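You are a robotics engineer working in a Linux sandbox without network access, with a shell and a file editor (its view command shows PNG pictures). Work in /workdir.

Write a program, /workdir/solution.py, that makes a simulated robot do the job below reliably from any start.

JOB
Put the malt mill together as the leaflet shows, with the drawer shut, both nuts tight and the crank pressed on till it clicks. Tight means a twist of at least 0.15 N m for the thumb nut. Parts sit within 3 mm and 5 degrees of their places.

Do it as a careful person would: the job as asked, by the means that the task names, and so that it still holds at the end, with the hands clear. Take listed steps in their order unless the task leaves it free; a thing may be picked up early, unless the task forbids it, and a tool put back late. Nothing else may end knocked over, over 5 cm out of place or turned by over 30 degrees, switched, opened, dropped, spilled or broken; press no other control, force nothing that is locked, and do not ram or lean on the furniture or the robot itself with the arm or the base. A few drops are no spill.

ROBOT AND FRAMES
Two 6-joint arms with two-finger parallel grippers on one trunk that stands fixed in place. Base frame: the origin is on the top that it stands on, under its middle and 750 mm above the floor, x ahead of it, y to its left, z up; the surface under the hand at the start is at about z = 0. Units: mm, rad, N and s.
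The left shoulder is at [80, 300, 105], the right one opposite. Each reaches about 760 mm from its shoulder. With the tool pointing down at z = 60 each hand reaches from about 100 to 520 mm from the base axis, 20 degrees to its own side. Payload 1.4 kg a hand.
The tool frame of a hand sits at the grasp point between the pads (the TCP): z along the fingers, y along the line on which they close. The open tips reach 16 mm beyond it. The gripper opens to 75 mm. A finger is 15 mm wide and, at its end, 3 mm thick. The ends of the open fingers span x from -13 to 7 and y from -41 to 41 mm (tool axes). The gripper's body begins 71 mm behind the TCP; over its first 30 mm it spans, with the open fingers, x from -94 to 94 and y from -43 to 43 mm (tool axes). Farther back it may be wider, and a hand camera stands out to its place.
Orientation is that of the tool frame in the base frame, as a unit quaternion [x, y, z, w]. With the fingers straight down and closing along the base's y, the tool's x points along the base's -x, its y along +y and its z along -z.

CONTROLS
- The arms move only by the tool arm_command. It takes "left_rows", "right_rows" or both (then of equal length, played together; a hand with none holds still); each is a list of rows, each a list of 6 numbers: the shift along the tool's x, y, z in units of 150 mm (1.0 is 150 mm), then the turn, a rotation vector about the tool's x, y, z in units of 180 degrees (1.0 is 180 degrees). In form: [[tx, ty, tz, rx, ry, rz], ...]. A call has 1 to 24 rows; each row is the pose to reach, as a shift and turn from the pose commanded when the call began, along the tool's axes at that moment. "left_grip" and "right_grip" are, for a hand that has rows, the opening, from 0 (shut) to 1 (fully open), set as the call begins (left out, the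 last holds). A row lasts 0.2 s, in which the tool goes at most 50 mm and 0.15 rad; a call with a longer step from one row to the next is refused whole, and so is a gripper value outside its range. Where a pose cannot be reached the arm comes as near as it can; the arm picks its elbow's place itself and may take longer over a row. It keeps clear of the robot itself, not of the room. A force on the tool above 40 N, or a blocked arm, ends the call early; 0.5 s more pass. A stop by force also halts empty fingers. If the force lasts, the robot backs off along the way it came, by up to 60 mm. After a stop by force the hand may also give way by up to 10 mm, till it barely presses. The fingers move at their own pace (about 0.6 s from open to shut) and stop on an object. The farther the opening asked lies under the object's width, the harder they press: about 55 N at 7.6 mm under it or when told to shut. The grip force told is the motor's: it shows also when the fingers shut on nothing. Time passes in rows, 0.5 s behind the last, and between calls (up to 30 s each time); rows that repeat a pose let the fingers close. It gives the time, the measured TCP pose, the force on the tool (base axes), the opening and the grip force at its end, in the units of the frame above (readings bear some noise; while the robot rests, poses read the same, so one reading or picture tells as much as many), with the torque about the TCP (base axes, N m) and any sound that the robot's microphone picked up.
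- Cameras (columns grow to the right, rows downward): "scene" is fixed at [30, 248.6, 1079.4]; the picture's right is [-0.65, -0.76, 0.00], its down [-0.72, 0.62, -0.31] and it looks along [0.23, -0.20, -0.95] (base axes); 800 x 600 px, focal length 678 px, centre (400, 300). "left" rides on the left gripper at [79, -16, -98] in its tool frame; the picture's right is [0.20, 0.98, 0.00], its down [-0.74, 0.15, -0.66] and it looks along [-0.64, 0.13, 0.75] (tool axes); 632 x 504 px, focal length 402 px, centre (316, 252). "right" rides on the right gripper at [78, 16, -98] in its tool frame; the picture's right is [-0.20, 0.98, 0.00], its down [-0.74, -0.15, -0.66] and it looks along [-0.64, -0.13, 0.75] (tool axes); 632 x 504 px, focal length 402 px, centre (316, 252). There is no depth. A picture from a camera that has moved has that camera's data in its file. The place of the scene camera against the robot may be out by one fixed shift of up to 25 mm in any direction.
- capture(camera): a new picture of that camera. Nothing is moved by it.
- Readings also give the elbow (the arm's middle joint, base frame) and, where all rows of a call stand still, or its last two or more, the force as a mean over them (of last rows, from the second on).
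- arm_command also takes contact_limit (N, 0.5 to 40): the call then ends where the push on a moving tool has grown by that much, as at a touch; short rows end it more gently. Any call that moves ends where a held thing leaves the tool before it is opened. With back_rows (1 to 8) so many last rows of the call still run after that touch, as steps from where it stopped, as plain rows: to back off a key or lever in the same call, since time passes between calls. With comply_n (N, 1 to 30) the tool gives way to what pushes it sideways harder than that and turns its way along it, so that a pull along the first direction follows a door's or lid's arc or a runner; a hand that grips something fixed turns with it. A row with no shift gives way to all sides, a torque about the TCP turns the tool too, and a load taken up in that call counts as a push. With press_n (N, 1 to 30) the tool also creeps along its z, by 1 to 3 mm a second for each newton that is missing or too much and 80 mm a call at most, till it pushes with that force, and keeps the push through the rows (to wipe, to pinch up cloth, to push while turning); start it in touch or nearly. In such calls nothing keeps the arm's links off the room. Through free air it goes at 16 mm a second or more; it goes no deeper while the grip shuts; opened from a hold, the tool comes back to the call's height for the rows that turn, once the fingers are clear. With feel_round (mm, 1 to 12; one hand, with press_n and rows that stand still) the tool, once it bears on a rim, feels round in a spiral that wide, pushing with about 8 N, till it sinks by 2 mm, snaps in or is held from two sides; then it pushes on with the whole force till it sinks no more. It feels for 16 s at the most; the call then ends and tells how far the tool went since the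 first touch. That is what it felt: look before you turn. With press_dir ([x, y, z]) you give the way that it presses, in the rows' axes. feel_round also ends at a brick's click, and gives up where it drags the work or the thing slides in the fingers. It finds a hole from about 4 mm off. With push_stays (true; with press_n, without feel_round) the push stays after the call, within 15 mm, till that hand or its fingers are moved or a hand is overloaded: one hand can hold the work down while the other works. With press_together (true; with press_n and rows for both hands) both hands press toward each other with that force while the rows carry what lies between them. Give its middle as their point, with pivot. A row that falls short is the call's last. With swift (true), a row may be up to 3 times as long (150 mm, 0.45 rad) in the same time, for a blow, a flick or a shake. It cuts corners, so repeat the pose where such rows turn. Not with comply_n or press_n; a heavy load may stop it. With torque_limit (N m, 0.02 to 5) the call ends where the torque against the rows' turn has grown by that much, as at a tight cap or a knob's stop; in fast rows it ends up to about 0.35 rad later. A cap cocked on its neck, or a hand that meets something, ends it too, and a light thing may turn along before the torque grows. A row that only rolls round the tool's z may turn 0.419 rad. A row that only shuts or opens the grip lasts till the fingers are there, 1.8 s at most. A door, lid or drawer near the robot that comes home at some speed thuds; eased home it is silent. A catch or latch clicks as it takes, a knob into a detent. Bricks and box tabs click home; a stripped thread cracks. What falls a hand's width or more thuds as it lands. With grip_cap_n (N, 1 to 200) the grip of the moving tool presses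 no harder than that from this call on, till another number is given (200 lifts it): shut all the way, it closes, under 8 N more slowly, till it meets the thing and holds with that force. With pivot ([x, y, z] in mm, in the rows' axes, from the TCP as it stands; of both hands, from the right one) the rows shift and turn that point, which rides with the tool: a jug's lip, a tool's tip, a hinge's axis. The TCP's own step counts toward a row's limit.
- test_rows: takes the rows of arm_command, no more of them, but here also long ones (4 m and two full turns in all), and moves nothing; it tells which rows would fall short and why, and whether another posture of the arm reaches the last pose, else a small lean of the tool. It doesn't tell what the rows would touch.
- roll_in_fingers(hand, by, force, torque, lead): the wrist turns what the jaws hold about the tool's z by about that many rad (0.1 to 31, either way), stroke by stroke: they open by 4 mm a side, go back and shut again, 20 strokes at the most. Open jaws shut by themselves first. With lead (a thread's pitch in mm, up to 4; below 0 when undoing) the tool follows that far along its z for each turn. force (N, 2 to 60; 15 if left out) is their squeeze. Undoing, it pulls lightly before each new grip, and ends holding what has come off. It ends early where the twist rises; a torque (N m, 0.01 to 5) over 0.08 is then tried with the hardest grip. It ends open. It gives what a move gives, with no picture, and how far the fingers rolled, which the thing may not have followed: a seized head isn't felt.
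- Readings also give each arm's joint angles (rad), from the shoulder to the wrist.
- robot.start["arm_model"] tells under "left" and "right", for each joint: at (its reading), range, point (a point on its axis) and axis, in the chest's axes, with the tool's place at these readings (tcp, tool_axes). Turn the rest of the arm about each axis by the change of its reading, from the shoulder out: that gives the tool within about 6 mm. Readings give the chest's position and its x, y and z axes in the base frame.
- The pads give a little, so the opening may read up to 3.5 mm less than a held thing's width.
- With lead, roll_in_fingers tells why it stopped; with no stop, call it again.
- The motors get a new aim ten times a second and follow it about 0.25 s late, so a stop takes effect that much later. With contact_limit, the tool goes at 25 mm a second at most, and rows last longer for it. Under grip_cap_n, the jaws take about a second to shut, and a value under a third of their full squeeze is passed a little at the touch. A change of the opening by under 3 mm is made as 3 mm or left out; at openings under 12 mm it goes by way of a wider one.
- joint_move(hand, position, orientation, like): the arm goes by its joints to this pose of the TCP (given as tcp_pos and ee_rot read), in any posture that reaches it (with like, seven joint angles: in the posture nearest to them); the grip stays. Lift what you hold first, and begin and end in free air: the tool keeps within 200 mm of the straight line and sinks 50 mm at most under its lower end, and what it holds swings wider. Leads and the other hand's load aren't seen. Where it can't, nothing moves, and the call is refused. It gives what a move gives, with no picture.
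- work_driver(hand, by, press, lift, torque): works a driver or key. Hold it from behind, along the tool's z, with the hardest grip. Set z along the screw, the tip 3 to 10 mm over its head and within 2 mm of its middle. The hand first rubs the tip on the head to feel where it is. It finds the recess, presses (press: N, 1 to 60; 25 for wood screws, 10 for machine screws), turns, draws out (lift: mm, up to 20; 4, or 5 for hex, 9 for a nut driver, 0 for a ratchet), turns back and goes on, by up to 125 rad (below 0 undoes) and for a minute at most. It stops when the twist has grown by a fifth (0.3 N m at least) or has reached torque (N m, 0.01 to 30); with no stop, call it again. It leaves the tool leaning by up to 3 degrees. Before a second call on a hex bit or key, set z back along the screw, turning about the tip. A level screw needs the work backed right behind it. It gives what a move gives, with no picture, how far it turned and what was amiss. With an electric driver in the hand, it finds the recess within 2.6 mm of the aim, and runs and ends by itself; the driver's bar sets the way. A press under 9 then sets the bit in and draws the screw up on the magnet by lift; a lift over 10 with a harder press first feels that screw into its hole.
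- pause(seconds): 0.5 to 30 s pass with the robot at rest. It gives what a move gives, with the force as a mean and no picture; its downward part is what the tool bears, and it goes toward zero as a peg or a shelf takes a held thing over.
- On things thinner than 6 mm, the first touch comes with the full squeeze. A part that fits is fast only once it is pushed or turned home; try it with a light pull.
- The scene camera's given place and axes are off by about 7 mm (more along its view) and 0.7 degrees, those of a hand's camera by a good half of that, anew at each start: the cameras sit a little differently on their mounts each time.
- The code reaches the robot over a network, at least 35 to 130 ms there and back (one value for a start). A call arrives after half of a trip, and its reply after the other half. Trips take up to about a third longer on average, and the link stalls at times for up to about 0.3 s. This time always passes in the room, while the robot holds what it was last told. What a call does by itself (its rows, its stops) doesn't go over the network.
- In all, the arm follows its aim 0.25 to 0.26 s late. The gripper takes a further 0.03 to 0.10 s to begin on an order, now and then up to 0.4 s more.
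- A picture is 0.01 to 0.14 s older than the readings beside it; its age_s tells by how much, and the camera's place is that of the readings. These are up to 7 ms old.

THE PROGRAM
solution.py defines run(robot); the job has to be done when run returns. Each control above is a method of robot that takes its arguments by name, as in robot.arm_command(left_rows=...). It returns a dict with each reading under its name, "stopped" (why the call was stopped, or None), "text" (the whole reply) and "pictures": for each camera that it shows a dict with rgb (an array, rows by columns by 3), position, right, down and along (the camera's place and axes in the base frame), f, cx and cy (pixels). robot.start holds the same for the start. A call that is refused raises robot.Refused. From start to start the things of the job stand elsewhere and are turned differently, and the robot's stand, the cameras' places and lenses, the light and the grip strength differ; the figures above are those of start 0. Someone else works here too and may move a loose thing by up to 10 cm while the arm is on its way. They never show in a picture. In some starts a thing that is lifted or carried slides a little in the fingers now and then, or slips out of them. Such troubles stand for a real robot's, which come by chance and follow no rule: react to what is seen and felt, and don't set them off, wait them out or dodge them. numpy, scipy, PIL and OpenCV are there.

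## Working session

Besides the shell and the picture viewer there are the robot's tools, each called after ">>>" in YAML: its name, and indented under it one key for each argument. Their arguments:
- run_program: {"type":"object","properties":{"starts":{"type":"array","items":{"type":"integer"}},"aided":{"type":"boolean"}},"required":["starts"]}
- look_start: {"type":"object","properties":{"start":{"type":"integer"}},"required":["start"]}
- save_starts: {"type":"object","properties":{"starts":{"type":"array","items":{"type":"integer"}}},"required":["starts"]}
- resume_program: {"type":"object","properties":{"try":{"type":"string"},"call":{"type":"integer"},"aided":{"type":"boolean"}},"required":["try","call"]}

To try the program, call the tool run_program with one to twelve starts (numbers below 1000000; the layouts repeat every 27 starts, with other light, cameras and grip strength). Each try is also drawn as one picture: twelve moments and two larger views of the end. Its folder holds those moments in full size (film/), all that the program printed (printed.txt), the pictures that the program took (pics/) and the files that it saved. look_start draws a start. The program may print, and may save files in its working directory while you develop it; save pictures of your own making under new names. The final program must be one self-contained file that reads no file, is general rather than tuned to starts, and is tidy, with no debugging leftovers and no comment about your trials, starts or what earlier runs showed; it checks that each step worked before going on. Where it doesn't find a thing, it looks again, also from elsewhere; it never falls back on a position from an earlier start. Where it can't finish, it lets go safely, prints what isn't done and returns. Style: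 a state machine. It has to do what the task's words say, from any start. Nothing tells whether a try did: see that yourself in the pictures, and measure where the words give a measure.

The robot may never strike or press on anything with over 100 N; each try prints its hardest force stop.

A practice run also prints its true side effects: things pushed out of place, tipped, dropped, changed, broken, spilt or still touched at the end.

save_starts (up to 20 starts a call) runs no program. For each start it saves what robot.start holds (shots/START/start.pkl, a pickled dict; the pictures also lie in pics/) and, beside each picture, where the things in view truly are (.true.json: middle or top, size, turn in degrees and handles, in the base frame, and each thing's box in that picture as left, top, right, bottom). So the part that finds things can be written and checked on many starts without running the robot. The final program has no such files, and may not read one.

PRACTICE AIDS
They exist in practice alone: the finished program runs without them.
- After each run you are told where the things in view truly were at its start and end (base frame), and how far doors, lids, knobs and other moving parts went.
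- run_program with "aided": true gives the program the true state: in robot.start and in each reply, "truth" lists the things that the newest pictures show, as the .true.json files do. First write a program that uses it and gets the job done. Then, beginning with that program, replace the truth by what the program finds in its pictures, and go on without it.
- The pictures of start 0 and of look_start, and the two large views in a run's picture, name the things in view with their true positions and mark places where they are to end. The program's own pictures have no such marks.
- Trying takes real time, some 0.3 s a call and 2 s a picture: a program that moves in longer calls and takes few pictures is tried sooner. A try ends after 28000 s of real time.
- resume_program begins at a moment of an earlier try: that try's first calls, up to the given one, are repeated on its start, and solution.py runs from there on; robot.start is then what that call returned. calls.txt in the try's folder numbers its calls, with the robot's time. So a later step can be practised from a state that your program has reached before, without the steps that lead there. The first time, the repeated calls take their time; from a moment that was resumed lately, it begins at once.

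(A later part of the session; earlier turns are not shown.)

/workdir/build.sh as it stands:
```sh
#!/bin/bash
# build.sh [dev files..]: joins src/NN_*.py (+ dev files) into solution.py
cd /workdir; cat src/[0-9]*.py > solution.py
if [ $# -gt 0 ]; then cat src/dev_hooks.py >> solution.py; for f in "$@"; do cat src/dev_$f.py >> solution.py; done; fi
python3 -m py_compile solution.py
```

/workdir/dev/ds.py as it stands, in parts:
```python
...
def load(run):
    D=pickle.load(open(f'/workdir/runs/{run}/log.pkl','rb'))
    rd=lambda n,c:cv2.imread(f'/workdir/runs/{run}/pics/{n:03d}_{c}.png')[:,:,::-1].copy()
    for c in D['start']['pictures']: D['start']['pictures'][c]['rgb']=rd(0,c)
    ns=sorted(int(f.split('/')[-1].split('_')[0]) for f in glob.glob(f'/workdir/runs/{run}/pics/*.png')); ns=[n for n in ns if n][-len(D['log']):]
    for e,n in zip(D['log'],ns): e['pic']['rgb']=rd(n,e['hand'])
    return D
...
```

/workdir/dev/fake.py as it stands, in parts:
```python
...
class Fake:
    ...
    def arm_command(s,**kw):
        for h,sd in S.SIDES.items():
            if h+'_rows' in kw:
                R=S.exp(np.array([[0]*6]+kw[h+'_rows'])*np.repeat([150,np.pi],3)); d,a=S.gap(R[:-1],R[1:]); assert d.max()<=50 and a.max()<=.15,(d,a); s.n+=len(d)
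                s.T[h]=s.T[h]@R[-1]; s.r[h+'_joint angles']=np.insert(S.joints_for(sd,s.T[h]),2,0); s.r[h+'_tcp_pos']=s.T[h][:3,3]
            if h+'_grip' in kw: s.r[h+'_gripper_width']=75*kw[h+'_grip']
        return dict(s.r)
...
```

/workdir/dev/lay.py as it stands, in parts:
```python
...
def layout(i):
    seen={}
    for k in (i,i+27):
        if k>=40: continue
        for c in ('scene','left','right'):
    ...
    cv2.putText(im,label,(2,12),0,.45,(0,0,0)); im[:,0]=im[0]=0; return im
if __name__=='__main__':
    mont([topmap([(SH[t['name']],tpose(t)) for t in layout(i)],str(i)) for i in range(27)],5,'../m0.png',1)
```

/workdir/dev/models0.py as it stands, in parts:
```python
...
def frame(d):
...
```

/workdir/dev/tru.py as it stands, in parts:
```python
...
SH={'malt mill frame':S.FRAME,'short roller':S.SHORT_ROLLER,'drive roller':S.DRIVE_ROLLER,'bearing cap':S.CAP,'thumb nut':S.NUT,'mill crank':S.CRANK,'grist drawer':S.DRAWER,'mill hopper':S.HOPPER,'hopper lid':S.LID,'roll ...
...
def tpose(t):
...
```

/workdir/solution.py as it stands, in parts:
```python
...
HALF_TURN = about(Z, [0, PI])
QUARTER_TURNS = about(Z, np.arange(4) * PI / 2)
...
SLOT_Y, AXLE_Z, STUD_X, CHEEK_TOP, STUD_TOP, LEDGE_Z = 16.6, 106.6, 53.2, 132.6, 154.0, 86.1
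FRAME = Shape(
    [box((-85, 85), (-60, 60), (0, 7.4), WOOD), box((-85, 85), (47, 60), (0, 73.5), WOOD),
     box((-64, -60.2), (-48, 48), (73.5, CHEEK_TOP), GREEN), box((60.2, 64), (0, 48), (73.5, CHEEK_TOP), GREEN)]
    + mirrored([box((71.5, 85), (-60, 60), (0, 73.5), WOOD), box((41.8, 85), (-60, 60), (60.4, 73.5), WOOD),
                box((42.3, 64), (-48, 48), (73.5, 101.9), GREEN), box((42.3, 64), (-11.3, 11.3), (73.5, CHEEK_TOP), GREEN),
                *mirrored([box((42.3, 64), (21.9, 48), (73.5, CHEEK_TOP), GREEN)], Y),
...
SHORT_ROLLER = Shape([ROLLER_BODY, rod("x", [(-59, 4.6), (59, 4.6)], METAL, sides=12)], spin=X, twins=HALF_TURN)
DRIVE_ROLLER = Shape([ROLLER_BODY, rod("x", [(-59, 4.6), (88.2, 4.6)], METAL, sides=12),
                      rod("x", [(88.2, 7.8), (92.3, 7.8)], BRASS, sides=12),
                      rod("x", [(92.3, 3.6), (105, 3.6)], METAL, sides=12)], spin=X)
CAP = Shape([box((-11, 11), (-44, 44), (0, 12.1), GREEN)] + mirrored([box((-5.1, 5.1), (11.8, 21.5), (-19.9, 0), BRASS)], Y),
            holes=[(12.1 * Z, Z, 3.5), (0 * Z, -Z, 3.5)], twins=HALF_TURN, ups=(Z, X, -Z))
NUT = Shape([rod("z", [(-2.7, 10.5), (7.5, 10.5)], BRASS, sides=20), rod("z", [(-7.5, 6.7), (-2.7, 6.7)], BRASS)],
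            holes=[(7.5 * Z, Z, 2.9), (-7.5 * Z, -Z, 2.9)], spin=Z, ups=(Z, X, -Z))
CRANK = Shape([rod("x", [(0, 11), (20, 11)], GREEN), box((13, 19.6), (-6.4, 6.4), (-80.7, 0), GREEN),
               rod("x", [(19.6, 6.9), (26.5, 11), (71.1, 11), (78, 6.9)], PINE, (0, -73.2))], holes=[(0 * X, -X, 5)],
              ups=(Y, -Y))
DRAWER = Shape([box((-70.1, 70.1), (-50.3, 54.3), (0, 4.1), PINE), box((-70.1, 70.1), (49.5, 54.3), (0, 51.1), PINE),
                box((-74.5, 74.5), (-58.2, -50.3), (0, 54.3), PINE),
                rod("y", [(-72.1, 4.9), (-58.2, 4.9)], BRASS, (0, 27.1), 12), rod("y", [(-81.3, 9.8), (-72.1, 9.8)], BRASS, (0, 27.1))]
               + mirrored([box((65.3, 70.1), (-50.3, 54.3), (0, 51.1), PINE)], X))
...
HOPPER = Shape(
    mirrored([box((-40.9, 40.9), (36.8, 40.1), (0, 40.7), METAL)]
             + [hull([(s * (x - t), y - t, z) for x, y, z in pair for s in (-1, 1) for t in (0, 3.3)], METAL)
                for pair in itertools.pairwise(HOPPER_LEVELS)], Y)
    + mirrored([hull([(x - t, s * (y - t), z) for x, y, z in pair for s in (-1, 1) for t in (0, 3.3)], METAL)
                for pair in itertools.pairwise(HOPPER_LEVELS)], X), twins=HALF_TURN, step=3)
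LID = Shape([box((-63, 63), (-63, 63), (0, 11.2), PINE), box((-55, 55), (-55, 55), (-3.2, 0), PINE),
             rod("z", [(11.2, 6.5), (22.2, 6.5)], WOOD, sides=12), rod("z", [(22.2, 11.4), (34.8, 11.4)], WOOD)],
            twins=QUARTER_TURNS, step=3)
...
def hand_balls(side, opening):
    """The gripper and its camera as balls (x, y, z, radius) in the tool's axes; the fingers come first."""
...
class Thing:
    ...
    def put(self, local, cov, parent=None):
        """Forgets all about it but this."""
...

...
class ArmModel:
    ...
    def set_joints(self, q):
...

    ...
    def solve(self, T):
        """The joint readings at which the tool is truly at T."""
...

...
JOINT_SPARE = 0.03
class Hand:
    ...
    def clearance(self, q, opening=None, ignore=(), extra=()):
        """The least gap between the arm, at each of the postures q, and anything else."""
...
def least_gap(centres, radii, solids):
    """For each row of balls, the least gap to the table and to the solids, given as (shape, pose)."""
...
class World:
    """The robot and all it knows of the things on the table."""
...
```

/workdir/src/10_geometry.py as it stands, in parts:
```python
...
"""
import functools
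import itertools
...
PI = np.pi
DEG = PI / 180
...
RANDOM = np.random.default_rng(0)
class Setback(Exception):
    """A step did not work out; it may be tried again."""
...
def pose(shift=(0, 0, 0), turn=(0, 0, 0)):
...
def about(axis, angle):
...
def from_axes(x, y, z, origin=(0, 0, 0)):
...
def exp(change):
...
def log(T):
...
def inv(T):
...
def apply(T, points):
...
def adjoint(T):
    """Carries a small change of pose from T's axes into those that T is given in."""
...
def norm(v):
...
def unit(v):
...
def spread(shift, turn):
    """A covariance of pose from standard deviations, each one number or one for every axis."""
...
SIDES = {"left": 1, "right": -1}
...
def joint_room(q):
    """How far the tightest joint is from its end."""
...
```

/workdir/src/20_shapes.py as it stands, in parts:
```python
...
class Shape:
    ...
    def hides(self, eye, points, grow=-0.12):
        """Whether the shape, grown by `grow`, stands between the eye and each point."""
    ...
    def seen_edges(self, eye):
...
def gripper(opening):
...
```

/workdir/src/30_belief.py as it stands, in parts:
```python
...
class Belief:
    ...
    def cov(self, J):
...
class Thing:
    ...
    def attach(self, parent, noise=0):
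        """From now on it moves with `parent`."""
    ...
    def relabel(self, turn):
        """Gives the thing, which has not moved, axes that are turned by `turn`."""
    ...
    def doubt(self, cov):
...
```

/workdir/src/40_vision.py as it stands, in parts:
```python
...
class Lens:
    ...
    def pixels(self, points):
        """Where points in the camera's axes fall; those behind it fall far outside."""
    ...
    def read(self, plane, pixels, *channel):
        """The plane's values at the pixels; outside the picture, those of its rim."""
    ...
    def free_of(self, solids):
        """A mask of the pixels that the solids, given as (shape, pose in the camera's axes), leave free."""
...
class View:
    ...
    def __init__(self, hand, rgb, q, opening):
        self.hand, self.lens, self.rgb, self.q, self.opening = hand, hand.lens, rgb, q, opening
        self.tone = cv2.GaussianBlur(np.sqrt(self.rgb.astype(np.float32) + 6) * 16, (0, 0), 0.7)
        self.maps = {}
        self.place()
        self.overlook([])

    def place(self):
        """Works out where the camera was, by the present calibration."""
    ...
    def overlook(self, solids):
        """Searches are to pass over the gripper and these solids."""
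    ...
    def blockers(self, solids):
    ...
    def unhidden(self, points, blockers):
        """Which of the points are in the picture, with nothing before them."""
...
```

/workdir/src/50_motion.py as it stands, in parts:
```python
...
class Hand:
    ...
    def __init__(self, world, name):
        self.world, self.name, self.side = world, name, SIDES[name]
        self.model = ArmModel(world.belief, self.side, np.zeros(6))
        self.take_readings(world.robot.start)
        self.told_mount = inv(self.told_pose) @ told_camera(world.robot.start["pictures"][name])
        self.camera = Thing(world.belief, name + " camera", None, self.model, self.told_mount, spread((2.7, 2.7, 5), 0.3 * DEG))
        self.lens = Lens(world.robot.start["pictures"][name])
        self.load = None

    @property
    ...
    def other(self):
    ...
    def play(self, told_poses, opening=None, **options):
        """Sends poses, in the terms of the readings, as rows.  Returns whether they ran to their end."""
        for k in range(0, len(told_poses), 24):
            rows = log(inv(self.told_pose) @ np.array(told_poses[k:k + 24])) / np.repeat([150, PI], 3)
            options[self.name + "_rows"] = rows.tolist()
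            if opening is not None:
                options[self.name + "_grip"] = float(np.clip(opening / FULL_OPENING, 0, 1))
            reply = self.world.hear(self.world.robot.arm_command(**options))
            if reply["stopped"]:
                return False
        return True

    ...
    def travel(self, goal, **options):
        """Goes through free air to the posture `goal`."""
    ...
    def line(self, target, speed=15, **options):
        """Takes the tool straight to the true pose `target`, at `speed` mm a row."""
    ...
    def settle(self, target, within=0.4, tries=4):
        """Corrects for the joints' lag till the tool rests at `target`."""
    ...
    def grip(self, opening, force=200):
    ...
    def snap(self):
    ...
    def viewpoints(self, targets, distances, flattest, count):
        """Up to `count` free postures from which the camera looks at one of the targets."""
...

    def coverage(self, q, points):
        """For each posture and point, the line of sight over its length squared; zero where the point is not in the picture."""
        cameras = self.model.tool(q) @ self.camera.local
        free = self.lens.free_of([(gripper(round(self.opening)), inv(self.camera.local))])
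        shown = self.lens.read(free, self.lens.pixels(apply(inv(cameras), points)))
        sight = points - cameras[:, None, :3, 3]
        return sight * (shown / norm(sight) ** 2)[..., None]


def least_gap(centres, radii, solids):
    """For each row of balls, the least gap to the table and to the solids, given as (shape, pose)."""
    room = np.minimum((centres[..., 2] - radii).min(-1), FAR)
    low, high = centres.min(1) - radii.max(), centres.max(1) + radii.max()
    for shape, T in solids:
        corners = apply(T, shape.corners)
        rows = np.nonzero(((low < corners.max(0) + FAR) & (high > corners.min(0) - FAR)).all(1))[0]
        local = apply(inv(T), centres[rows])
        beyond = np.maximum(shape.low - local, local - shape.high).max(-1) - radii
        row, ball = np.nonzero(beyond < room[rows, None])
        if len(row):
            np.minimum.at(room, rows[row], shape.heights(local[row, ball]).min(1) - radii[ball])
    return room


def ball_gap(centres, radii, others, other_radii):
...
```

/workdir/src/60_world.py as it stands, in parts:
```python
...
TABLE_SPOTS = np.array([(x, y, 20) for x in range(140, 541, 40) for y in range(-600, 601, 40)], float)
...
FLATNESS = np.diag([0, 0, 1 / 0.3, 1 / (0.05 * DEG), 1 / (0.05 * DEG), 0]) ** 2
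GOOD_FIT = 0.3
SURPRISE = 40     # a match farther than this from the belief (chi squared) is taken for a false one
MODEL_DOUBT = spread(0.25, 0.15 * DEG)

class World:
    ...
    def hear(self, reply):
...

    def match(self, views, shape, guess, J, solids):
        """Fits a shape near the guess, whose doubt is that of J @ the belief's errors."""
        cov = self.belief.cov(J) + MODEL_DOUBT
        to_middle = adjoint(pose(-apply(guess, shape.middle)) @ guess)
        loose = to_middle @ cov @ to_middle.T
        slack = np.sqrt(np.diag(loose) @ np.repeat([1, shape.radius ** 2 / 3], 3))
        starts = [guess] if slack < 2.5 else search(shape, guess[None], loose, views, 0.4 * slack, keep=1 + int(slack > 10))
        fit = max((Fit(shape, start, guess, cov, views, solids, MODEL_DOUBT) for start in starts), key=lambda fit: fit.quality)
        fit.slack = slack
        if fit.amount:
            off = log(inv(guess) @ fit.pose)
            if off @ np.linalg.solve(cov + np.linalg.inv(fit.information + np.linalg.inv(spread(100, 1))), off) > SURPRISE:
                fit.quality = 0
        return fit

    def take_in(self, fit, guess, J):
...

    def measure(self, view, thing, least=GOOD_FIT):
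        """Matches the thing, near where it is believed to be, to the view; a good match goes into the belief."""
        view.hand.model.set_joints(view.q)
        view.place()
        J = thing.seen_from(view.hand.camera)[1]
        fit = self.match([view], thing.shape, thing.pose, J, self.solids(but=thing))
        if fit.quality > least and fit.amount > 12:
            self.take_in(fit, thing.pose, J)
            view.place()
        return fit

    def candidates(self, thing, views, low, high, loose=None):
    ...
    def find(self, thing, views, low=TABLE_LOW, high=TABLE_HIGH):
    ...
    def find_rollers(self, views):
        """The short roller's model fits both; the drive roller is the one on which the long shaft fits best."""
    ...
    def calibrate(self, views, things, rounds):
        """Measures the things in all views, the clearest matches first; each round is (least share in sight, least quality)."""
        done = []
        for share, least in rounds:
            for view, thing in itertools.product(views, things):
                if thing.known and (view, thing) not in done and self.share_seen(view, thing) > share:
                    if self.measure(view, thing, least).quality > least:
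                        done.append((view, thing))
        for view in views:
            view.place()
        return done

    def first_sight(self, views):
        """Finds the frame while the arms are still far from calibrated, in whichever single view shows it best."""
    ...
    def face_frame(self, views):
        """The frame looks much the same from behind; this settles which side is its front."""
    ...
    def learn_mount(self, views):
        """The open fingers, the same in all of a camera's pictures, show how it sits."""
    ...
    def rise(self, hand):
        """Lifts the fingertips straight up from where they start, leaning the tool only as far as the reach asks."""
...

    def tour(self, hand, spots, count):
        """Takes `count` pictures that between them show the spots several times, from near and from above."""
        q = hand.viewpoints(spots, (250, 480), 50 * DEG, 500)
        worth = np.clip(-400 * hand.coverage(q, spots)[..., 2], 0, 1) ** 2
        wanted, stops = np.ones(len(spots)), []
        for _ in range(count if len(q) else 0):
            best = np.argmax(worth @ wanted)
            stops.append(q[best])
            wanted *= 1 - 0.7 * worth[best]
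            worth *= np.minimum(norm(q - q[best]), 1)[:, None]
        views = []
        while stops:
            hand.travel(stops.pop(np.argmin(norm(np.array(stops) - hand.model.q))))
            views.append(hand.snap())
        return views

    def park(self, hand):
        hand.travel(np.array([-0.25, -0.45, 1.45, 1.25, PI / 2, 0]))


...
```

View /workdir/m0.png

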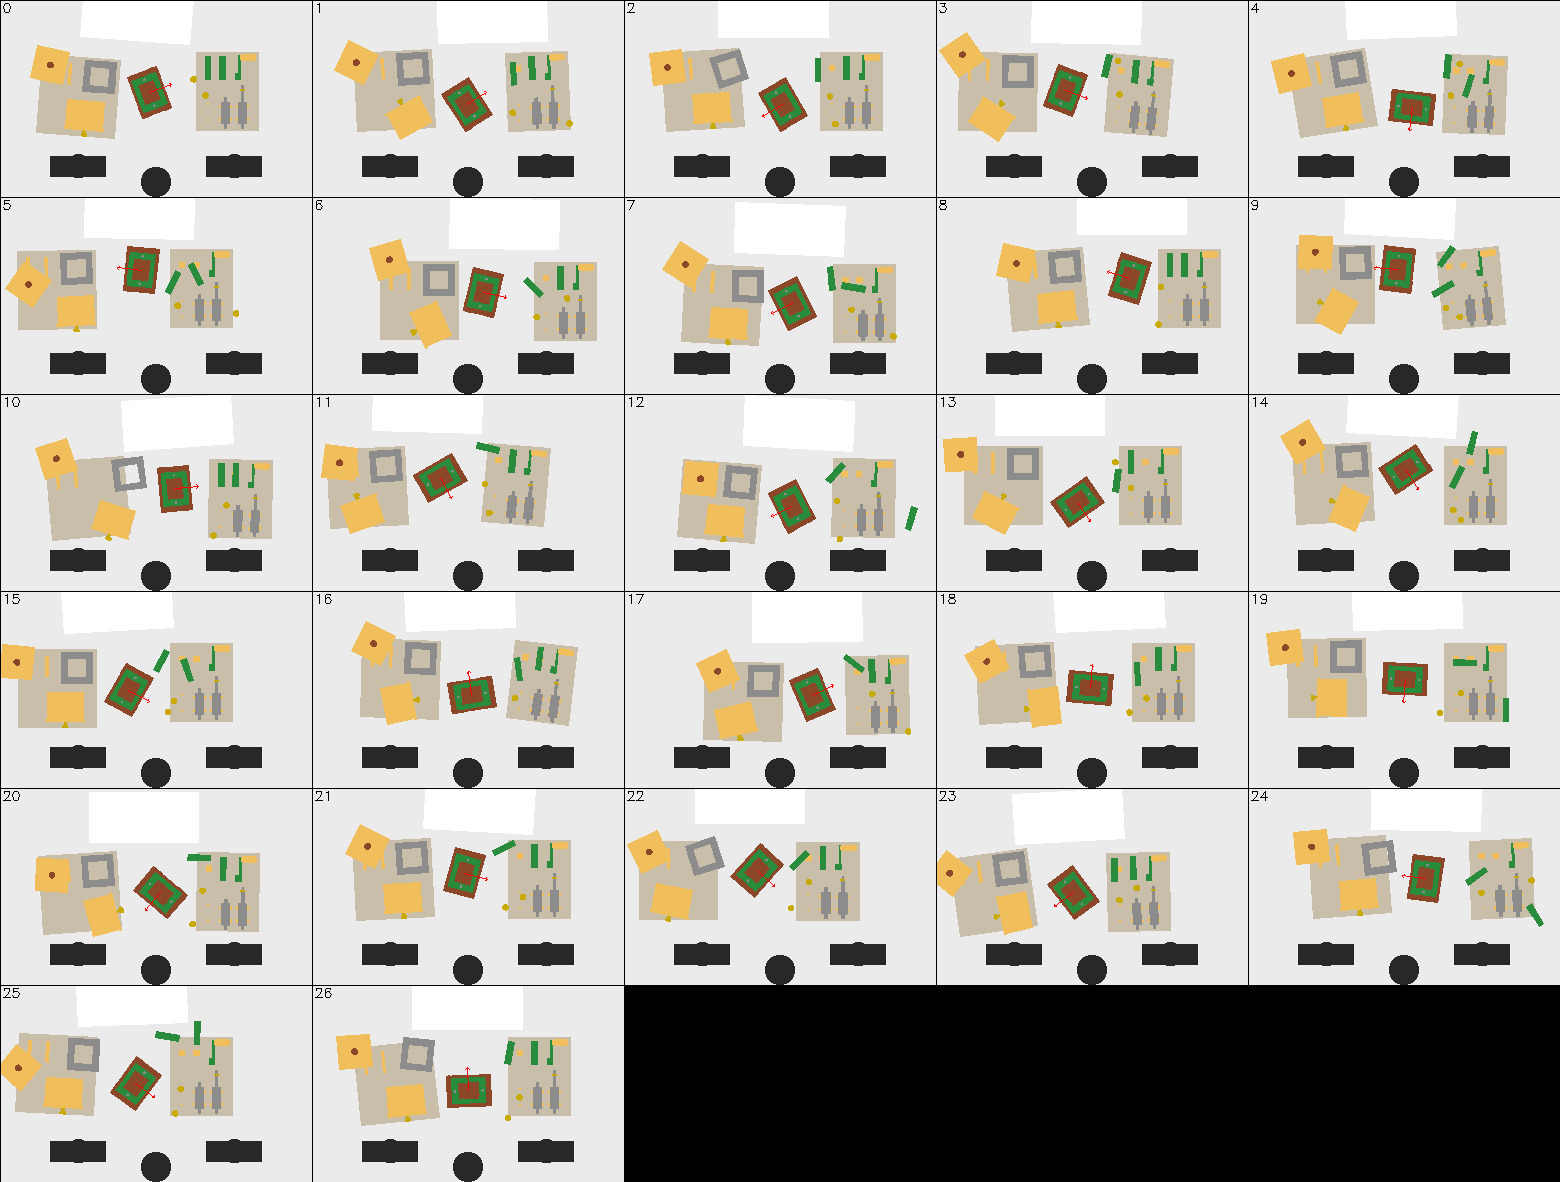

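```bash
cd /workdir; cat > src/70_grasps.py <<'E'


# --------------------------------------------------------------------------------------- grasps

def back(distance):
    """A step backward along the tool's fingers."""
    return pose(np.multiply.outer(distance, -Z))


class Pinch:
    """One way to take a shape: at any of the points, closing along any of the axes on `width` mm.

    The fingers open by `spare` mm a side to come and by 2 mm a side to go.
    """

    def __init__(self, shape, points, axes, width, force, cost=0.0, spare=8, depths=(3, 8)):
        self.shape, self.points, self.axes, self.depths = shape, points, axes, depths
        self.width, self.force, self.cost = width, force, cost
        self.wide, self.loose = width + 2 * spare, max(width + 4, 12)

    @functools.cached_property
    def tools(self):
        """The tool's poses in the shape's axes at which only the pads touch it."""
        tools = []
        for point, axis, sign in itertools.product(self.points, self.axes, (1, -1)):
            first = unit(np.cross(axis, Y if abs(axis[2]) > 0.9 else Z))
            turned = from_axes(np.cross(sign * axis, first), sign * axis, first, point) @ about(Y, np.arange(0, 360, 7.5) * DEG)
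            tools += [turned @ pose((1, 0, -depth)) for depth in self.depths]
        tools = np.concatenate(tools)
        for opening, distance, need in ((self.width + 1.5, 0, 0.2), (self.loose, 12, 1), (self.wide, 0, 2), (self.wide, 25, 2)):
            for side in SIDES.values():
                balls = hand_balls(side, round(opening))
                centres = apply(tools @ back(distance), balls[:, :3])
                tools = tools[least_gap(centres + 1000 * Z, balls[:, 3], [(self.shape, pose(1000 * Z))]) > need]
        return tools


PINCHES = {
    FRAME: [Pinch(FRAME, [(x, y, 120) for x in (-STUD_X, STUD_X) for y in (-33, 0, 33)], [X], 21.7, 200, depths=[3])],
    DRAWER: [Pinch(DRAWER, [(x, -54.2, 44) for x in (-15, 0, 15)], [Y], 7.9, 200, depths=[3]),
             Pinch(DRAWER, [(x, y, 41) for x in (-67.7, 67.7) for y in (-35, -20)], [X], 4.8, 200, 0.3, depths=[3])],
    **{shape: [Pinch(shape, [(x, 0, 0)], [Y], 31.8, 200, abs(x) / 30, spare=6, depths=(7, 12)) for x in (-16, -8, 0, 8, 16)]
       for shape in (SHORT_ROLLER, DRIVE_ROLLER)},
    CAP: [Pinch(CAP, [(0, y, 6) for y in (-12, 12)], [X], 22, 200, depths=(7, 10)),
          Pinch(CAP, [(0, y, 6) for y in (-30, 30)], [X], 22, 200, 0.5, depths=(7, 10)),
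          Pinch(CAP, [(0, y, 6) for y in (-34, 34)], [Z], 12.1, 200, 1.0, spare=6, depths=(6, 10)),
          Pinch(CAP, [(0, 0, -11)], [Y], 43, 200, 1.0, spare=6, depths=(9, 12))],
    NUT: [Pinch(NUT, [(0, 0, 2.4)], apply(about(Z, np.arange(12) * PI / 12), X), 21, 200, depths=(8, 11))],
    CRANK: [Pinch(CRANK, [(16.3, 0, -24)], [X], 6.6, 200, spare=5, depths=(7, 10)),
            Pinch(CRANK, [(16.3, 0, -40)], [X], 6.6, 200, 0.5, spare=5, depths=(7, 10)),
            Pinch(CRANK, [(42, 0, -73.2)], [Z], 22, 200, 1.5)],
    HOPPER: [Pinch(HOPPER, [(x, y, 134) for x in (-58.3, 58.3) for y in (-15, 0, 15)], [X], 3.3, 200, depths=[7]),
             Pinch(HOPPER, [(x, y, 134) for x in (-15, 0, 15) for y in (-58.3, 58.3)], [Y], 3.3, 200, depths=[7])],
    LID: [Pinch(LID, [(0, 0, 28.5)], apply(about(Z, np.arange(12) * PI / 12), X), 22.8, 200, depths=(5, 9))],
}


class Seat:
    """Where a thing may be let go: poses on `base` (None for the table) with their costs, and the shift that it comes in by."""

    def __init__(self, base, poses, way, costs=0):
        self.base, self.poses, self.way = base, np.reshape(poses, (-1, 4, 4)), np.array(way, float)
        self.costs = np.broadcast_to(costs, len(self.poses))

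    def path(self, targets, shares):
        """The thing's poses at these shares of the way out from each target."""
        poses = pose(np.multiply.outer(shares, self.way)) @ targets[..., None, :, :]
        return self.base.pose @ poses if self.base else poses


Move = collections.namedtuple("Move", "cost hand pinch grasp target")
APPROACH, LIFT, RETREAT = 50, 35, 25


def strain(hand, tools):
    """A cost for each row of tool poses, from their lean and the joints' room, and the postures."""
    q = hand.model.solve(tools)
    room = joint_room(q).min(-1)
    lean = np.arccos(np.clip(-tools[..., 0, 2, 2], -1, 1))
    return np.where(room > JOINT_SPARE, 0.6 * lean ** 2 + 0.06 / np.maximum(room, JOINT_SPARE), np.inf), q


def crowding(hand, q, opening, ignore, need=1.2):
    """A cost for each row of postures, from how near the hand comes to other things."""
    room = hand.clearance(q.reshape(-1, 6), opening, [*ignore, hand.other]).reshape(q.shape[:-1]).min(-1)
    return np.where(room > need, 2 / np.clip(room, need, 8), np.inf)


def pick_costs(hand, thing, start, pinch):
    tools = start @ pinch.tools
    costs, q = strain(hand, np.stack([tools, tools @ back(15), tools @ back(APPROACH), pose(LIFT * Z) @ tools], 1))
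    rows = np.isfinite(costs)
    if rows.any():
        costs[rows] += crowding(hand, q[rows, :3], pinch.wide, [thing])
    return costs + pinch.cost


def best_placing(hand, thing, pinch, grasps, costs, seat):
    """The cheapest Move that ends at the seat with one of the grasps, which cost `costs` to begin with."""
    tools = seat.path(seat.poses, [0, 0.25, 0.6, 1]) @ grasps[:, None, None]
    more, q = strain(hand, np.concatenate([tools, tools[:, :, :1] @ back(RETREAT)], 2))
    total = costs[:, None] + more + seat.costs
    order = np.argsort(total, axis=None)[:min(np.isfinite(total).sum(), 1600)]
    best = Move(np.inf, hand, pinch, None, None)
    for k in range(0, len(order), 80):
        g, t = np.unravel_index(order[k:k + 80], total.shape)
        if total[g[0], t[0]] + 0.5 > best.cost:
            break
        sums = total[g, t] + crowding(hand, q[g, t], pinch.loose, [thing], 0.8)
        i = sums.argmin()
        if sums[i] < best.cost:
            best = Move(sums[i], hand, pinch, grasps[g[i]], seat.poses[t[i]])
    return best


def plan(hands, thing, start, seat):
    """The cheapest way to take the thing from `start` to the seat in one grasp; its cost is inf if there is none."""
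    moves = [Move(np.inf, None, None, None, None)]
    for hand, pinch in itertools.product(hands, PINCHES[thing.shape]):
        costs = pick_costs(hand, thing, start, pinch)
        rows = np.isfinite(costs)
        if rows.any():
            moves.append(best_placing(hand, thing, pinch, pinch.tools[rows], costs[rows], seat))
    return min(moves, key=lambda move: move.cost)
E
sed -i 's/^import functools/import collections\nimport functools/' src/10_geometry.py
./build.sh survey; cd dev; cat > pl.py <<'E'
from lay import *
from fake import Fake
from solution import *
def world(i):
    w=World(Fake(i)); w.explored=True
    for t in layout(i):
        th=[u for u in w.things if u.shape is SH[t['name']] and not u.known]
        if not th: continue
        T=tpose(t)
        if th[0].shape in (CAP,NUT) and t['tilt']>60:
            T=pose(t['centre'])@about(Z,t['yaw']*DEG)@about(Y,-t['tilt']*DEG)@pose(-th[0].shape.middle)
        th[0].put(T,spread(.3,.003))
    for h in w.hands: h.model.set_joints(np.array([-0.25,-0.45,1.45,1.25,PI/2,0]))
    return w
def seats(w):
    f=w.frame; up=lambda d:pose(np.multiply.outer(d,Z)); sp=about(Z,np.arange(24)*PI/12)
    d=np.array([35,50,65]); r=np.array([1,6,11,15])
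    return [(w.drawer,Seat(f,pose(np.c_[0*d,-9.7-d,7.9+0*d]),(0,-70,0),d/60),pose((0,-9.7,7.4))),
     (w.rollers[0],Seat(f,pose((0,-SLOT_Y,AXLE_Z))@up(r),(0,0,36),r/10),pose((0,-SLOT_Y,AXLE_Z))),
     (w.rollers[1],Seat(f,pose((0,SLOT_Y,AXLE_Z))@up(r)[:,None]@HALF_TURN,(0,0,26),np.repeat(r,2)/10),pose((0,SLOT_Y,AXLE_Z))),
     *[(c,Seat(f,pose((x,0,CHEEK_TOP))@up(np.array([.5,5,9]))[:,None]@HALF_TURN,(0,0,27),np.repeat([0,.5,1],2)),pose((x,0,CHEEK_TOP))) for c,x in zip(w.caps,(-STUD_X,STUD_X))],
     *[(c,Seat(f,pose((x,0,160))@sp,(0,0,10)),pose((x,0,152.2))) for c,x in zip(w.nuts,(-STUD_X,STUD_X))],
     (w.crank,Seat(f,pose((92.3,-SLOT_Y,AXLE_Z))@about(X,np.arange(24)*PI/12),(20,0,0)),pose((92.3,-SLOT_Y,AXLE_Z))),
     (w.hopper,Seat(f,pose((0,0,LEDGE_Z+1))@HALF_TURN,(0,0,80)),pose((0,0,LEDGE_Z))),
     (w.lid,Seat(f,pose((0,0,230))@QUARTER_TURNS,(0,0,15)),pose((0,0,229.1)))]
if __name__=='__main__':
  for i in map(int,sys.argv[1:]):
   for x,yaw in ((270,-90),(220,90),(200,0),(200,180)):
    w=world(i); t0=time.time()
    if not all(t.known for t in w.boards): continue
    yc=(w.boards[0].pose[1,3]+120+w.boards[1].pose[1,3]-150)/2; w.frame.put(pose((x,yc,0),(0,0,yaw*DEG)),0); out=''
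    for t,seat,end in seats(w):
        if t.known:
            m=plan(w.hands,t,t.pose,seat); ln=lambda T:np.degrees(np.arccos(np.clip(-T[2,2],-1,1)))
            out+=' %s '%(t.name[:2])+('%s%.1f(%d,%d)'%(m.hand.name[0],m.cost,ln(t.pose@m.grasp),ln(w.frame.pose@m.target@m.grasp)) if m.hand and m.cost<99 else 'XXXXX')
        t.put(end,0,w.frame)
    print(i,x,'%4d'%yc,'%4d'%yaw,out,'%.0fs'%(time.time()-t0))
E
export OMP_NUM_THREADS=1 OPENBLAS_NUM_THREADS=1; python3 pl.py 0 5 2 > a.txt & python3 pl.py 17 22 8 > b.txt; wait; cat a.txt b.txt
```

```text
0 270   -3  -90  dr XXXXX dr XXXXX sh XXXXX ca r1.9(30,30) ca r1.7(22,22) nu r1.7(30,30) nu r1.3(14,14) cr r1.1(7,22) ho l2.1(59,59) li l1.3(37,37) 8s
0 220   -3   90  dr l2.0(7,7) dr r1.1(14,14) sh XXXXX ca r1.7(22,22) ca r1.9(30,30) nu l1.7(29,30) nu r1.4(22,22) cr r1.3(0,30) ho r2.0(59,59) li l1.3(37,37) 3s
0 200   -3    0  dr l2.2(14,14) dr r1.3(7,7) sh XXXXX ca r1.6(22,22) ca r1.6(22,22) nu r1.7(30,30) nu r1.4(22,22) cr r1.1(7,22) ho l2.0(59,59) li l1.3(37,37) 3s
0 200   -3  180  dr l1.9(0,0) dr r2.1(0,0) sh r5.1(0,0) ca r1.6(22,22) ca r1.6(22,22) nu r1.7(30,30) nu r1.3(14,15) cr XXXXX ho l2.0(59,59) li l1.3(37,37) 4s
5 270   87  -90  dr l3.3(22,22) dr XXXXX sh XXXXX ca l2.5(14,14) ca r1.9(30,30) nu r2.1(30,30) nu l1.4(14,14) cr r1.2(7,22) ho l2.0(59,59) li l1.3(37,37) 3s
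5 220   87   90  dr l1.9(7,7) dr r1.2(22,22) sh XXXXX ca l1.7(22,22) ca XXXXX nu r1.5(14,14) nu l1.4(14,14) cr XXXXX ho r2.4(67,67) li l1.3(37,37) 3s
5 200   87    0  dr l1.9(7,7) dr r1.5(22,22) sh XXXXX ca l1.6(22,22) ca r1.6(22,22) nu r1.5(22,22) nu l1.3(14,14) cr r1.2(7,22) ho l2.0(59,59) li l1.3(37,37) 4s
5 200   87  180  dr l1.8(0,0) dr r6.4(22,22) sh XXXXX ca l1.6(22,22) ca r1.6(22,22) nu r1.6(22,22) nu r1.4(22,22) cr XXXXX ho l2.0(59,59) li l1.3(37,37) 4s
2 270   -4  -90  dr XXXXX dr XXXXX sh XXXXX ca XXXXX ca r1.7(22,22) nu r1.4(22,22) nu r1.3(14,14) cr r1.1(7,22) ho l2.0(59,59) li l1.3(37,37) 3s
2 220   -4   90  dr XXXXX dr r1.1(14,14) sh XXXXX ca r6.7(8,90) ca r1.9(30,30) nu r1.3(14,14) nu r1.4(22,22) cr r1.3(0,30) ho l2.0(59,59) li l1.3(37,37) 3s
2 200   -4    0  dr l2.1(22,22) dr r1.3(7,7) sh XXXXX ca XXXXX ca r1.6(22,22) nu r1.3(14,14) nu r1.4(22,22) cr r1.1(7,22) ho r2.0(60,60) li l1.3(37,37) 3s
2 200   -4  180  dr l1.8(0,0) dr r2.1(0,0) sh r5.1(0,0) ca XXXXX ca r1.6(22,22) nu r1.4(14,15) nu r1.3(14,15) cr XXXXX ho r2.0(60,60) li l1.3(37,37) 3s
17 270 -132  -90  dr l2.0(7,7) dr XXXXX sh XXXXX ca r1.6(22,22) ca r1.6(14,14) nu r1.3(22,22) nu r1.3(14,14) cr r1.1(0,14) ho l2.0(60,60) li l1.5(45,45) 8s
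17 220 -132   90  dr XXXXX dr r1.2(14,14) sh r5.2(0,0) ca r1.7(22,22) ca r1.7(22,22) nu r1.4(30,30) nu r1.3(14,14) cr r1.1(0,14) ho l2.0(60,60) li l1.4(45,45) 4s
17 200 -132    0  dr r2.7(30,30) dr r1.2(14,14) sh XXXXX ca r1.7(22,22) ca r1.7(22,22) nu r1.4(30,30) nu r1.3(14,14) cr r1.1(0,14) ho l2.0(59,59) li l1.4(37,37) 4s
17 200 -132  180  dr l1.9(7,7) dr r3.0(7,7) sh r5.2(0,0) ca r1.7(22,22) ca r1.7(22,22) nu r1.3(22,22) nu r1.5(22,22) cr r3.3(0,14) ho l2.0(59,59) li l1.4(37,37) 3s
22 270   87  -90  dr l2.5(37,37) dr XXXXX sh XXXXX ca XXXXX ca r1.9(30,30) nu XXXXX nu r1.4(22,22) cr r1.2(7,22) ho l2.1(60,60) li l1.3(37,37) 3s
22 220   87   90  dr l2.1(7,7) dr r1.2(22,22) sh XXXXX ca r2.0(22,22) ca l3.0(45,45) nu XXXXX nu l1.4(22,22) cr XXXXX ho l2.1(60,60) li l1.3(37,37) 3s
22 200   87    0  dr l1.8(0,0) dr r1.5(22,22) sh XXXXX ca l1.7(22,22) ca r1.7(22,22) nu XXXXX nu l1.4(22,22) cr r1.2(0,29) ho l3.4(60,60) li l1.3(37,37) 4s
22 200   87  180  dr l1.7(0,0) dr r6.2(22,22) sh XXXXX ca l1.7(22,22) ca r1.6(22,22) nu XXXXX nu r1.4(22,22) cr XXXXX ho l3.4(60,60) li l1.3(37,37) 4s
8 270 -117  -90  dr r2.5(37,37) dr XXXXX sh XXXXX ca r1.6(22,22) ca r1.6(22,22) nu r1.4(22,22) nu r1.3(14,14) cr r1.1(7,22) ho l2.0(60,60) li l1.4(45,45) 3s
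8 220 -117   90  dr XXXXX dr r1.1(14,14) sh r5.1(0,0) ca r1.7(22,22) ca r1.7(22,22) nu r1.5(14,14) nu r1.3(14,14) cr r1.2(7,7) ho l2.0(60,60) li l1.3(37,37) 3s
8 200 -117    0  dr r2.6(37,37) dr r1.2(14,14) sh XXXXX ca r1.6(22,22) ca r1.6(22,22) nu r1.5(14,14) nu r1.3(14,14) cr r1.2(7,22) ho l2.0(59,59) li l1.3(37,37) 3s
8 200 -117  180  dr r1.8(22,22) dr r2.9(7,7) sh r5.2(0,0) ca r1.6(22,22) ca r1.6(22,22) nu r1.3(14,14) nu r1.4(22,22) cr r3.2(0,14) ho l2.0(59,59) li l1.3(37,37) 3s
```

```bash
cd /workdir; python3 - <<'E'
p='src/60_world.py'; s=open(p).read()
# occlusion by the other gripper
s=s.replace('''        fit = self.match([view], thing.shape, thing.pose, J, self.solids(but=thing))
        if fit.quality > least and fit.amount > 12:
            self.take_in(fit, thing.pose, J)
            view.place()
        return fit
''','''        solids = self.solids(but=thing) + view.intruders
        fit = self.match([view], thing.shape, thing.pose, J, solids)
        if shift is not None and fit.quality < SURE_FIT:
            wider = self.match([view], thing.shape, thing.pose, J, solids, shift)
            if wider.quality > max(fit.quality + 0.08, least) and wider.amount > 12:
                thing.doubt(shift)
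                fit = wider
        fit.good = fit.quality > least and fit.amount > 12
        if fit.good:
            self.take_in(fit, thing.pose, J)
            view.place()
        if TRACE: TRACE(view, thing, fit)
        return fit

    def look(self, hand, *things, shift=None):
        """Takes a picture and measures the things in it; returns those that were made out."""
        view = hand.snap()
        view.intruders = [(gripper(round(hand.other.opening)), hand.other.pose)]
        self.last_view = view
        return [thing for thing in things if self.measure(view, thing, shift=shift).good]
''')
s=s.replace("    def measure(self, view, thing, least=GOOD_FIT):\n        \"\"\"Matches the thing, near where it is believed to be, to the view; a good match goes into the belief.\"\"\"","    def measure(self, view, thing, least=GOOD_FIT, shift=None):\n        \"\"\"Matches the thing to the view, where it is believed to be or else within `shift` (a covariance) of that.\n\n        A good match goes into the belief.\n        \"\"\"")
s=s.replace("if self.measure(view, thing, least).quality > least:","if self.measure(view, thing, least).good:")
s=s.replace("def match(self, views, shape, guess, J, solids):","def match(self, views, shape, guess, J, solids, shift=0):").replace("cov = self.belief.cov(J) + MODEL_DOUBT","cov = self.belief.cov(J) + MODEL_DOUBT + shift")
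s=s.replace("GOOD_FIT = 0.3\n","GOOD_FIT, SURE_FIT = 0.3, 0.45\nTRACE = None\n")
a=s.index("    def tour("); b=s.index("    def park(")
s=s[:a]+'''    def tour(self, hand, spots, count, earlier=(), distances=(250, 480)):
        """Takes `count` pictures that, with the earlier ones, show the spots several times, from near and from above."""
        def worth_of(cameras):
            sight = spots - cameras[..., None, :3, 3]
            return np.clip(-400 * sight[..., 2] / norm(sight) ** 2, 0, 1) ** 2

        wanted, stops = np.ones(len(spots)), []
        for view in earlier:
            wanted *= 1 - 0.7 * worth_of(view.camera) * view.unhidden(spots, view.blockers(self.solids()))
        q = hand.viewpoints(RANDOM.choice(spots, 200, p=wanted / wanted.sum()), distances, 50 * DEG, 500)
        worth = worth_of(hand.model.tool(q) @ hand.camera.local) * hand.shows(q, spots, self.solids())
        for _ in range(count if len(q) else 0):
            best = np.argmax(worth @ wanted)
            stops.append(q[best])
            wanted *= 1 - 0.7 * worth[best]
            worth *= np.minimum(norm(q - q[best]), 1)[:, None]
        views = []
        while stops:
            hand.travel(stops.pop(np.argmin(norm(np.array(stops) - hand.model.q))))
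            views.append(hand.snap())
        return views

    def observe(self, hand, things, spot, avoid, away_from=()):
        """Brings the free hand's camera to where it sees the spot best, across the given lines of sight, and measures the things.

        `avoid` are postures that the other arm is about to take.
        """
        q = hand.viewpoints([spot], (150, 300), 75 * DEG, 600)
        theirs, radii = hand.other.balls(np.array(avoid))
        theirs, radii = theirs[:, radii > 8].reshape(1, -1, 3), np.tile(radii[radii > 8], len(avoid))
        mine, my_radii = hand.balls(q)
        q = q[ball_gap(mine[:, ::3], my_radii[::3], theirs, radii) > 35]
        if not len(q):
            return []
        solids = self.solids() + [(gripper(round(hand.other.opening)), hand.other.pose)]
        sight = spot - (hand.model.tool(q) @ hand.camera.local)[:, :3, 3]
        worth = np.min([norm(np.cross(unit(sight), line)) for line in away_from] + [np.ones(len(q))], 0) / norm(sight)
        for thing in things:
            points = apply(thing.pose, thing.shape.spots + 1.5 * thing.shape.spot_faces)
            worth *= np.sqrt(hand.shows(q, points[np.argsort(norm(points - spot))[:120:3]], solids).mean(1))
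        worth *= np.exp(-0.1 * norm(q - hand.model.q))
        hand.travel(q[worth.argmax()])
        return self.look(hand, *things, shift=NUDGED)

'''+s[b:]
s=s.replace("MODEL_DOUBT = ","NUDGED = spread(4, 5 * DEG)\nMODEL_DOUBT = ")
open(p,'w').write(s)
p='src/40_vision.py'; s=open(p).read()
s=s.replace("        self.maps = {}\n        self.place()\n","        self.maps, self.intruders = {}, []\n        self.place()\n")
open(p,'w').write(s)
p='src/50_motion.py'; s=open(p).read()
a=s.index("    def coverage("); b=s.index("def least_gap")
s=s[:a]+'''    def shows(self, q, points, solids):
        """For each posture and point, whether the camera would see the point."""
        cameras = self.model.tool(q) @ self.camera.local
        free = self.lens.free_of([(gripper(round(self.opening)), inv(self.camera.local))])
        shown = self.lens.read(free, self.lens.pixels(apply(inv(cameras), points)))
        for row, eye in zip(shown, cameras[:, :3, 3]):
            for shape, T in solids:
                near = np.nonzero(row & (norm(np.cross(unit(points - eye), apply(T, shape.middle) - eye)) < shape.radius))[0]
                if len(near):
                    row[near] = ~shape.hides(apply(inv(T), eye), apply(inv(T), points[near]))
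        return shown


'''+s[b:]
s=s.replace('''            reply = self.world.hear(self.world.robot.arm_command(**options))
''','''            aim = told_poses[k:k + 24][-1][:3, 3]
            reply = self.world.hear(self.world.robot.arm_command(**options))
            self.lag += aim - self.told_pose[:3, 3]
''')
s=s.replace("        self.load = None\n","        self.load, self.lag = None, np.zeros(3)\n")
open(p,'w').write(s)
E
cat > src/80_skills.py <<'E'


# --------------------------------------------------------------------------------------- skills

class Worker(World):
    """The world, and the skills that change it."""

    def survey(self):
        for hand in self.hands:
            self.rise(hand)
        for hand in self.hands:
            self.park(hand)
        self.views = views = []
        for hand in self.hands:
            own = self.tour(hand, TABLE_SPOTS[TABLE_SPOTS[:, 1] * hand.side > -130], 11)
            self.park(hand)
            self.learn_mount(own[::2])
            views += own
        for view in views:
            view.place()
            view.overlook([])
        if not self.first_sight(views):
            raise Setback("the frame is not found")
        self.calibrate(views, [self.frame], ((0.6, 0.45), (0.45, 0.4), (0.3, 0.4), (0.25, 0.35)))
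        self.face_frame(views)
        self.find(self.leaflet, views, (520, -250), (720, 250))
        large = [self.drawer, self.lid, self.hopper]
        for thing in large:
            self.find(thing, views)
        for board, side in zip(self.boards, (-1, 1)):
            self.find(board, views, (200, 275 * side - 175), (450, 275 * side + 175))
        self.calibrate(views, large + self.boards, ((0.3, 0.35), (0.15, 0.3)))
        self.find_rollers(views)
        for thing in (self.crank, *self.caps, *self.nuts):
            self.find(thing, views)
        self.explored = True

    def pick(self, move, thing):
        hand, pinch = move.hand, move.pinch
        hand.travel(hand.model.solve(thing.pose @ move.grasp @ back(APPROACH)), opening=pinch.wide)
        for distance in (15, 0):
            if not self.look(hand, thing, shift=NUDGED):
                raise Setback(f"the {thing.name} is not where it was")
            hand.line(thing.pose @ move.grasp @ back(distance), 10)
        hand.settle(thing.pose @ move.grasp, 0.8, 2)
        hand.grip(0, pinch.force)
        print('   gripped', thing.name, hand.opening, pinch.width)
        if not pinch.width - 4.5 < hand.opening < pinch.width + 2:
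            hand.grip(pinch.wide)
            hand.line(hand.pose @ back(APPROACH))
            raise Setback(f"the fingers missed the {thing.name}")
        to_thing = adjoint(inv(inv(hand.pose) @ thing.pose))
        thing.attach(hand.model, to_thing @ spread((0.4, 1.5, 0.4), np.array([2.5, 1.5, 2.5]) * DEG) @ to_thing.T)
        hand.load, hand.pinch = thing, pinch

    def lift(self, hand):
        hand.line(pose(LIFT * Z) @ hand.pose, 8)
        return self.look(hand, hand.load, shift=NUDGED)

    def guide(self, hand, goal, step=4.0, give=3.0):
        """Takes the load straight to the pose `goal` in short steps, making up for the lag after each.

        Returns how far short of it the load has come up against something.
        """
        goal = goal @ inv(hand.load.local)
        way = unit(goal[:3, 3] - hand.pose[:3, 3])
        hand.lag[:] = 0
        for _ in range(60):
            left = (goal[:3, 3] - hand.pose[:3, 3]) @ way
            print('      left %.1f' % left, 'off', log(inv(goal) @ hand.pose) * np.repeat([1, 57.3], 3), 'lag', hand.lag, 'F', hand.force)
            if left < 0.4 or hand.lag @ way > give:
                break
            if not hand.line(pose(-way * max(left - step, 0)) @ goal):
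                break
        return (goal[:3, 3] - hand.pose[:3, 3]) @ way

    def hover(self, move, seat):
        """Brings the load to the outer end of the seat's way, and lines it up by what both cameras see."""
        hand, thing = move.hand, move.hand.load

        def tool(share, more=0):
            return pose(more * Z) @ seat.path(move.target, [share])[0] @ inv(thing.local)

        hand.travel(hand.model.solve(tool(1.25)))
        self.look(hand, seat.base, thing, shift=NUDGED)
        hand.line(tool(1), 5)
        spot = apply(seat.path(move.target, [1])[0], np.zeros(3))
        sight = unit(spot - hand.camera.pose[:3, 3])
        self.observe(hand.other, [seat.base, thing], spot, hand.model.solve(np.array([tool(0), tool(1.25)])), [sight])
        self.look(hand, seat.base, thing, shift=NUDGED)
        hand.settle(tool(1))

    def release(self, hand, onto, noise):
        thing = hand.load
        hand.grip(hand.pinch.loose)
        thing.attach(onto, noise)
        hand.load = None
        hand.line(hand.pose @ back(RETREAT), 8)
E
cat > src/dev_hooks.py <<'E'


# ======================================================================= development only
import os, pickle, sys, time, glob
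np.set_printoptions(precision=1, suppress=True, linewidth=190)
class Spy:
    """Counts calls, keeps truth and a light log."""
    def __init__(s, robot):
        s.robot, s.start, s.Refused, s.calls, s.log, s.last, s.now = robot, robot.start, robot.Refused, 0, [], robot.start, []
        s.note(robot.start)
    def note(s, r):
        if r.get('truth'): s.now = r['truth']
    def __getattr__(s, name):
        if name.startswith('__') or name in ('robot', 'now'): raise AttributeError(name)
        def call(**kw):
            r = getattr(s.robot, name)(**kw); s.calls += 1; s.note(r)
            if name not in ('test_rows', 'capture'):
                s.last = r
                extra = {a: b for a, b in r.items() if a not in s.start and not any(w in a for w in ('joints allow', 'mean force', 'stops so far', 'stopped in', 'truth'))}
                if r['stopped'] or extra: print('  !', s.calls, str(r['stopped'])[:150], str(extra)[:260])
            return r
        return call
def dev_names(w):
    return {**{id(t): ('thing', i) for i, t in enumerate(w.things)}, **{id(h.model): ('model', i) for i, h in enumerate(w.hands)}}
class DevPickler(pickle.Pickler):
    def persistent_id(s, o):
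        if isinstance(o, Spy): return 'spy'
        if isinstance(o, type) and globals().get(o.__name__) is o and o.__module__ == World.__module__: return 'class:' + o.__name__
        if isinstance(o, Shape): return 'shape:' + next((k for k, v in globals().items() if v is o), '')
        if isinstance(o, Pinch): return next('pinch:%d:%d' % (i, j) for i, l in enumerate(PINCHES.values()) for j, p in enumerate(l) if p is o)
        if isinstance(o, (View, Fit)): return 'none'
def dev_load(path, spy):
    class U(pickle.Unpickler):
        def persistent_load(s, k):
            a = k.split(':')
            if a[0] == 'pinch': return list(PINCHES.values())[int(a[1])][int(a[2])]
            return spy if k == 'spy' else None if k == 'none' else globals().get(a[1])
    calls, w = U(open(path, 'rb')).load(); spy.calls = calls
    w.views = []
    return w
def checkpoint(w, label):
    r = w.hear(w.robot.pause(seconds=0.5))
    DevPickler(open('ck_%d_%.2f.pkl' % (w.robot.calls, r['t']), 'wb')).dump((w.robot.calls, w))
    print('== CK', label, 'call', w.robot.calls, 't %.0f real %.0f' % (r['t'], time.time() - T0))
def dev_world(robot, kind):
    spy = Spy(robot)
    if robot.start['t'] < 1: return kind(spy), False
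    found = []
    for f in glob.glob('/workdir/runs/*/ck_*.pkl'):
        if abs(float(f.split('_')[-1][:-4]) - robot.start['t']) < 0.06:
            w = dev_load(f, spy); found.append((sum(norm(h.told_pose[:3, 3] - robot.start[h.name + '_tcp_pos']) for h in w.hands), -os.path.getmtime(f), f))
    f = min(found)[2]; w = dev_load(f, spy); w.hear(robot.start); print('resumed', f, round(min(found)[0], 1)); return w, True
T0 = time.time()
def dev_draw(view, solids, name, scale=2):
    im = cv2.resize(np.ascontiguousarray(view.rgb[:, :, ::-1]), None, fx=scale, fy=scale, interpolation=cv2.INTER_CUBIC)
    for k, (sh, T) in enumerate(solids):
        I = sh.seen_edges(apply(inv(T), view.camera[:3, 3])); I = I[view.unhidden(apply(T, sh.edges[I]), view.blockers(solids[:k] + solids[k + 1:] + view.intruders))]
        for p in (view.lens.pixels(apply(inv(view.camera) @ T, sh.edges[I])) + .5) * scale: cv2.circle(im, (int(p[0]), int(p[1])), 1, (0, 0, 255), -1)
    cv2.imwrite(name, im)
def dev_trace(view, thing, fit):
    w = view.hand.world
    if not w.explored: return
    print('    see', w.robot.calls, view.hand.name[0], thing.name, 'q %.2f a %d slack %.1f' % (fit.quality, fit.amount, fit.slack), '' if fit.good else 'BAD')
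    dev_draw(view, w.solids(), 'v%03d.jpg' % w.robot.calls)
    pickle.dump(dict(rgb=view.rgb, camera=view.camera, tool=view.tool, f=view.lens.f, opening=view.opening, things={t.name: t.pose for t in w.things if t.known}), open('v%03d.pkl' % w.robot.calls, 'wb'))
TRACE = dev_trace
E
cat > src/dev_a.py <<'E'
def run(robot):
    w, resumed = dev_world(robot, Worker)
    if not resumed:
        w.survey(); print([t.name for t in w.things if not t.known]); checkpoint(w, 'survey')
    f = w.frame; up = lambda d: pose(np.multiply.outer(d, Z)); r = np.array([0, 6, 11, 15, 18, 21])
    for t, seat, end in [(w.rollers[0], Seat(f, pose((0, -SLOT_Y, AXLE_Z)) @ up(r), (0, 0, 36), r / 10), pose((0, -SLOT_Y, AXLE_Z)))]:
        t.relabel(about(X, np.arctan2(-t.pose[2, 1], t.pose[2, 2])))
        m = plan(w.hands, t, t.pose, seat); print(t.name, m.cost, m.hand.name, log(m.grasp), m.target[:3, 3])
        w.pick(m, t); print(m.hand.force); w.lift(m.hand); print(m.hand.force)
        w.hover(m, seat); checkpoint(w, 'hover')
        print('short by', w.guide(m.hand, f.pose @ m.target))
        w.release(m.hand, f, spread(1, .02)); w.look(m.hand, f, t, shift=NUDGED); print(log(inv(end) @ t.local))
        checkpoint(w, t.name)
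E
./build.sh a
```

```text
(no output)
```

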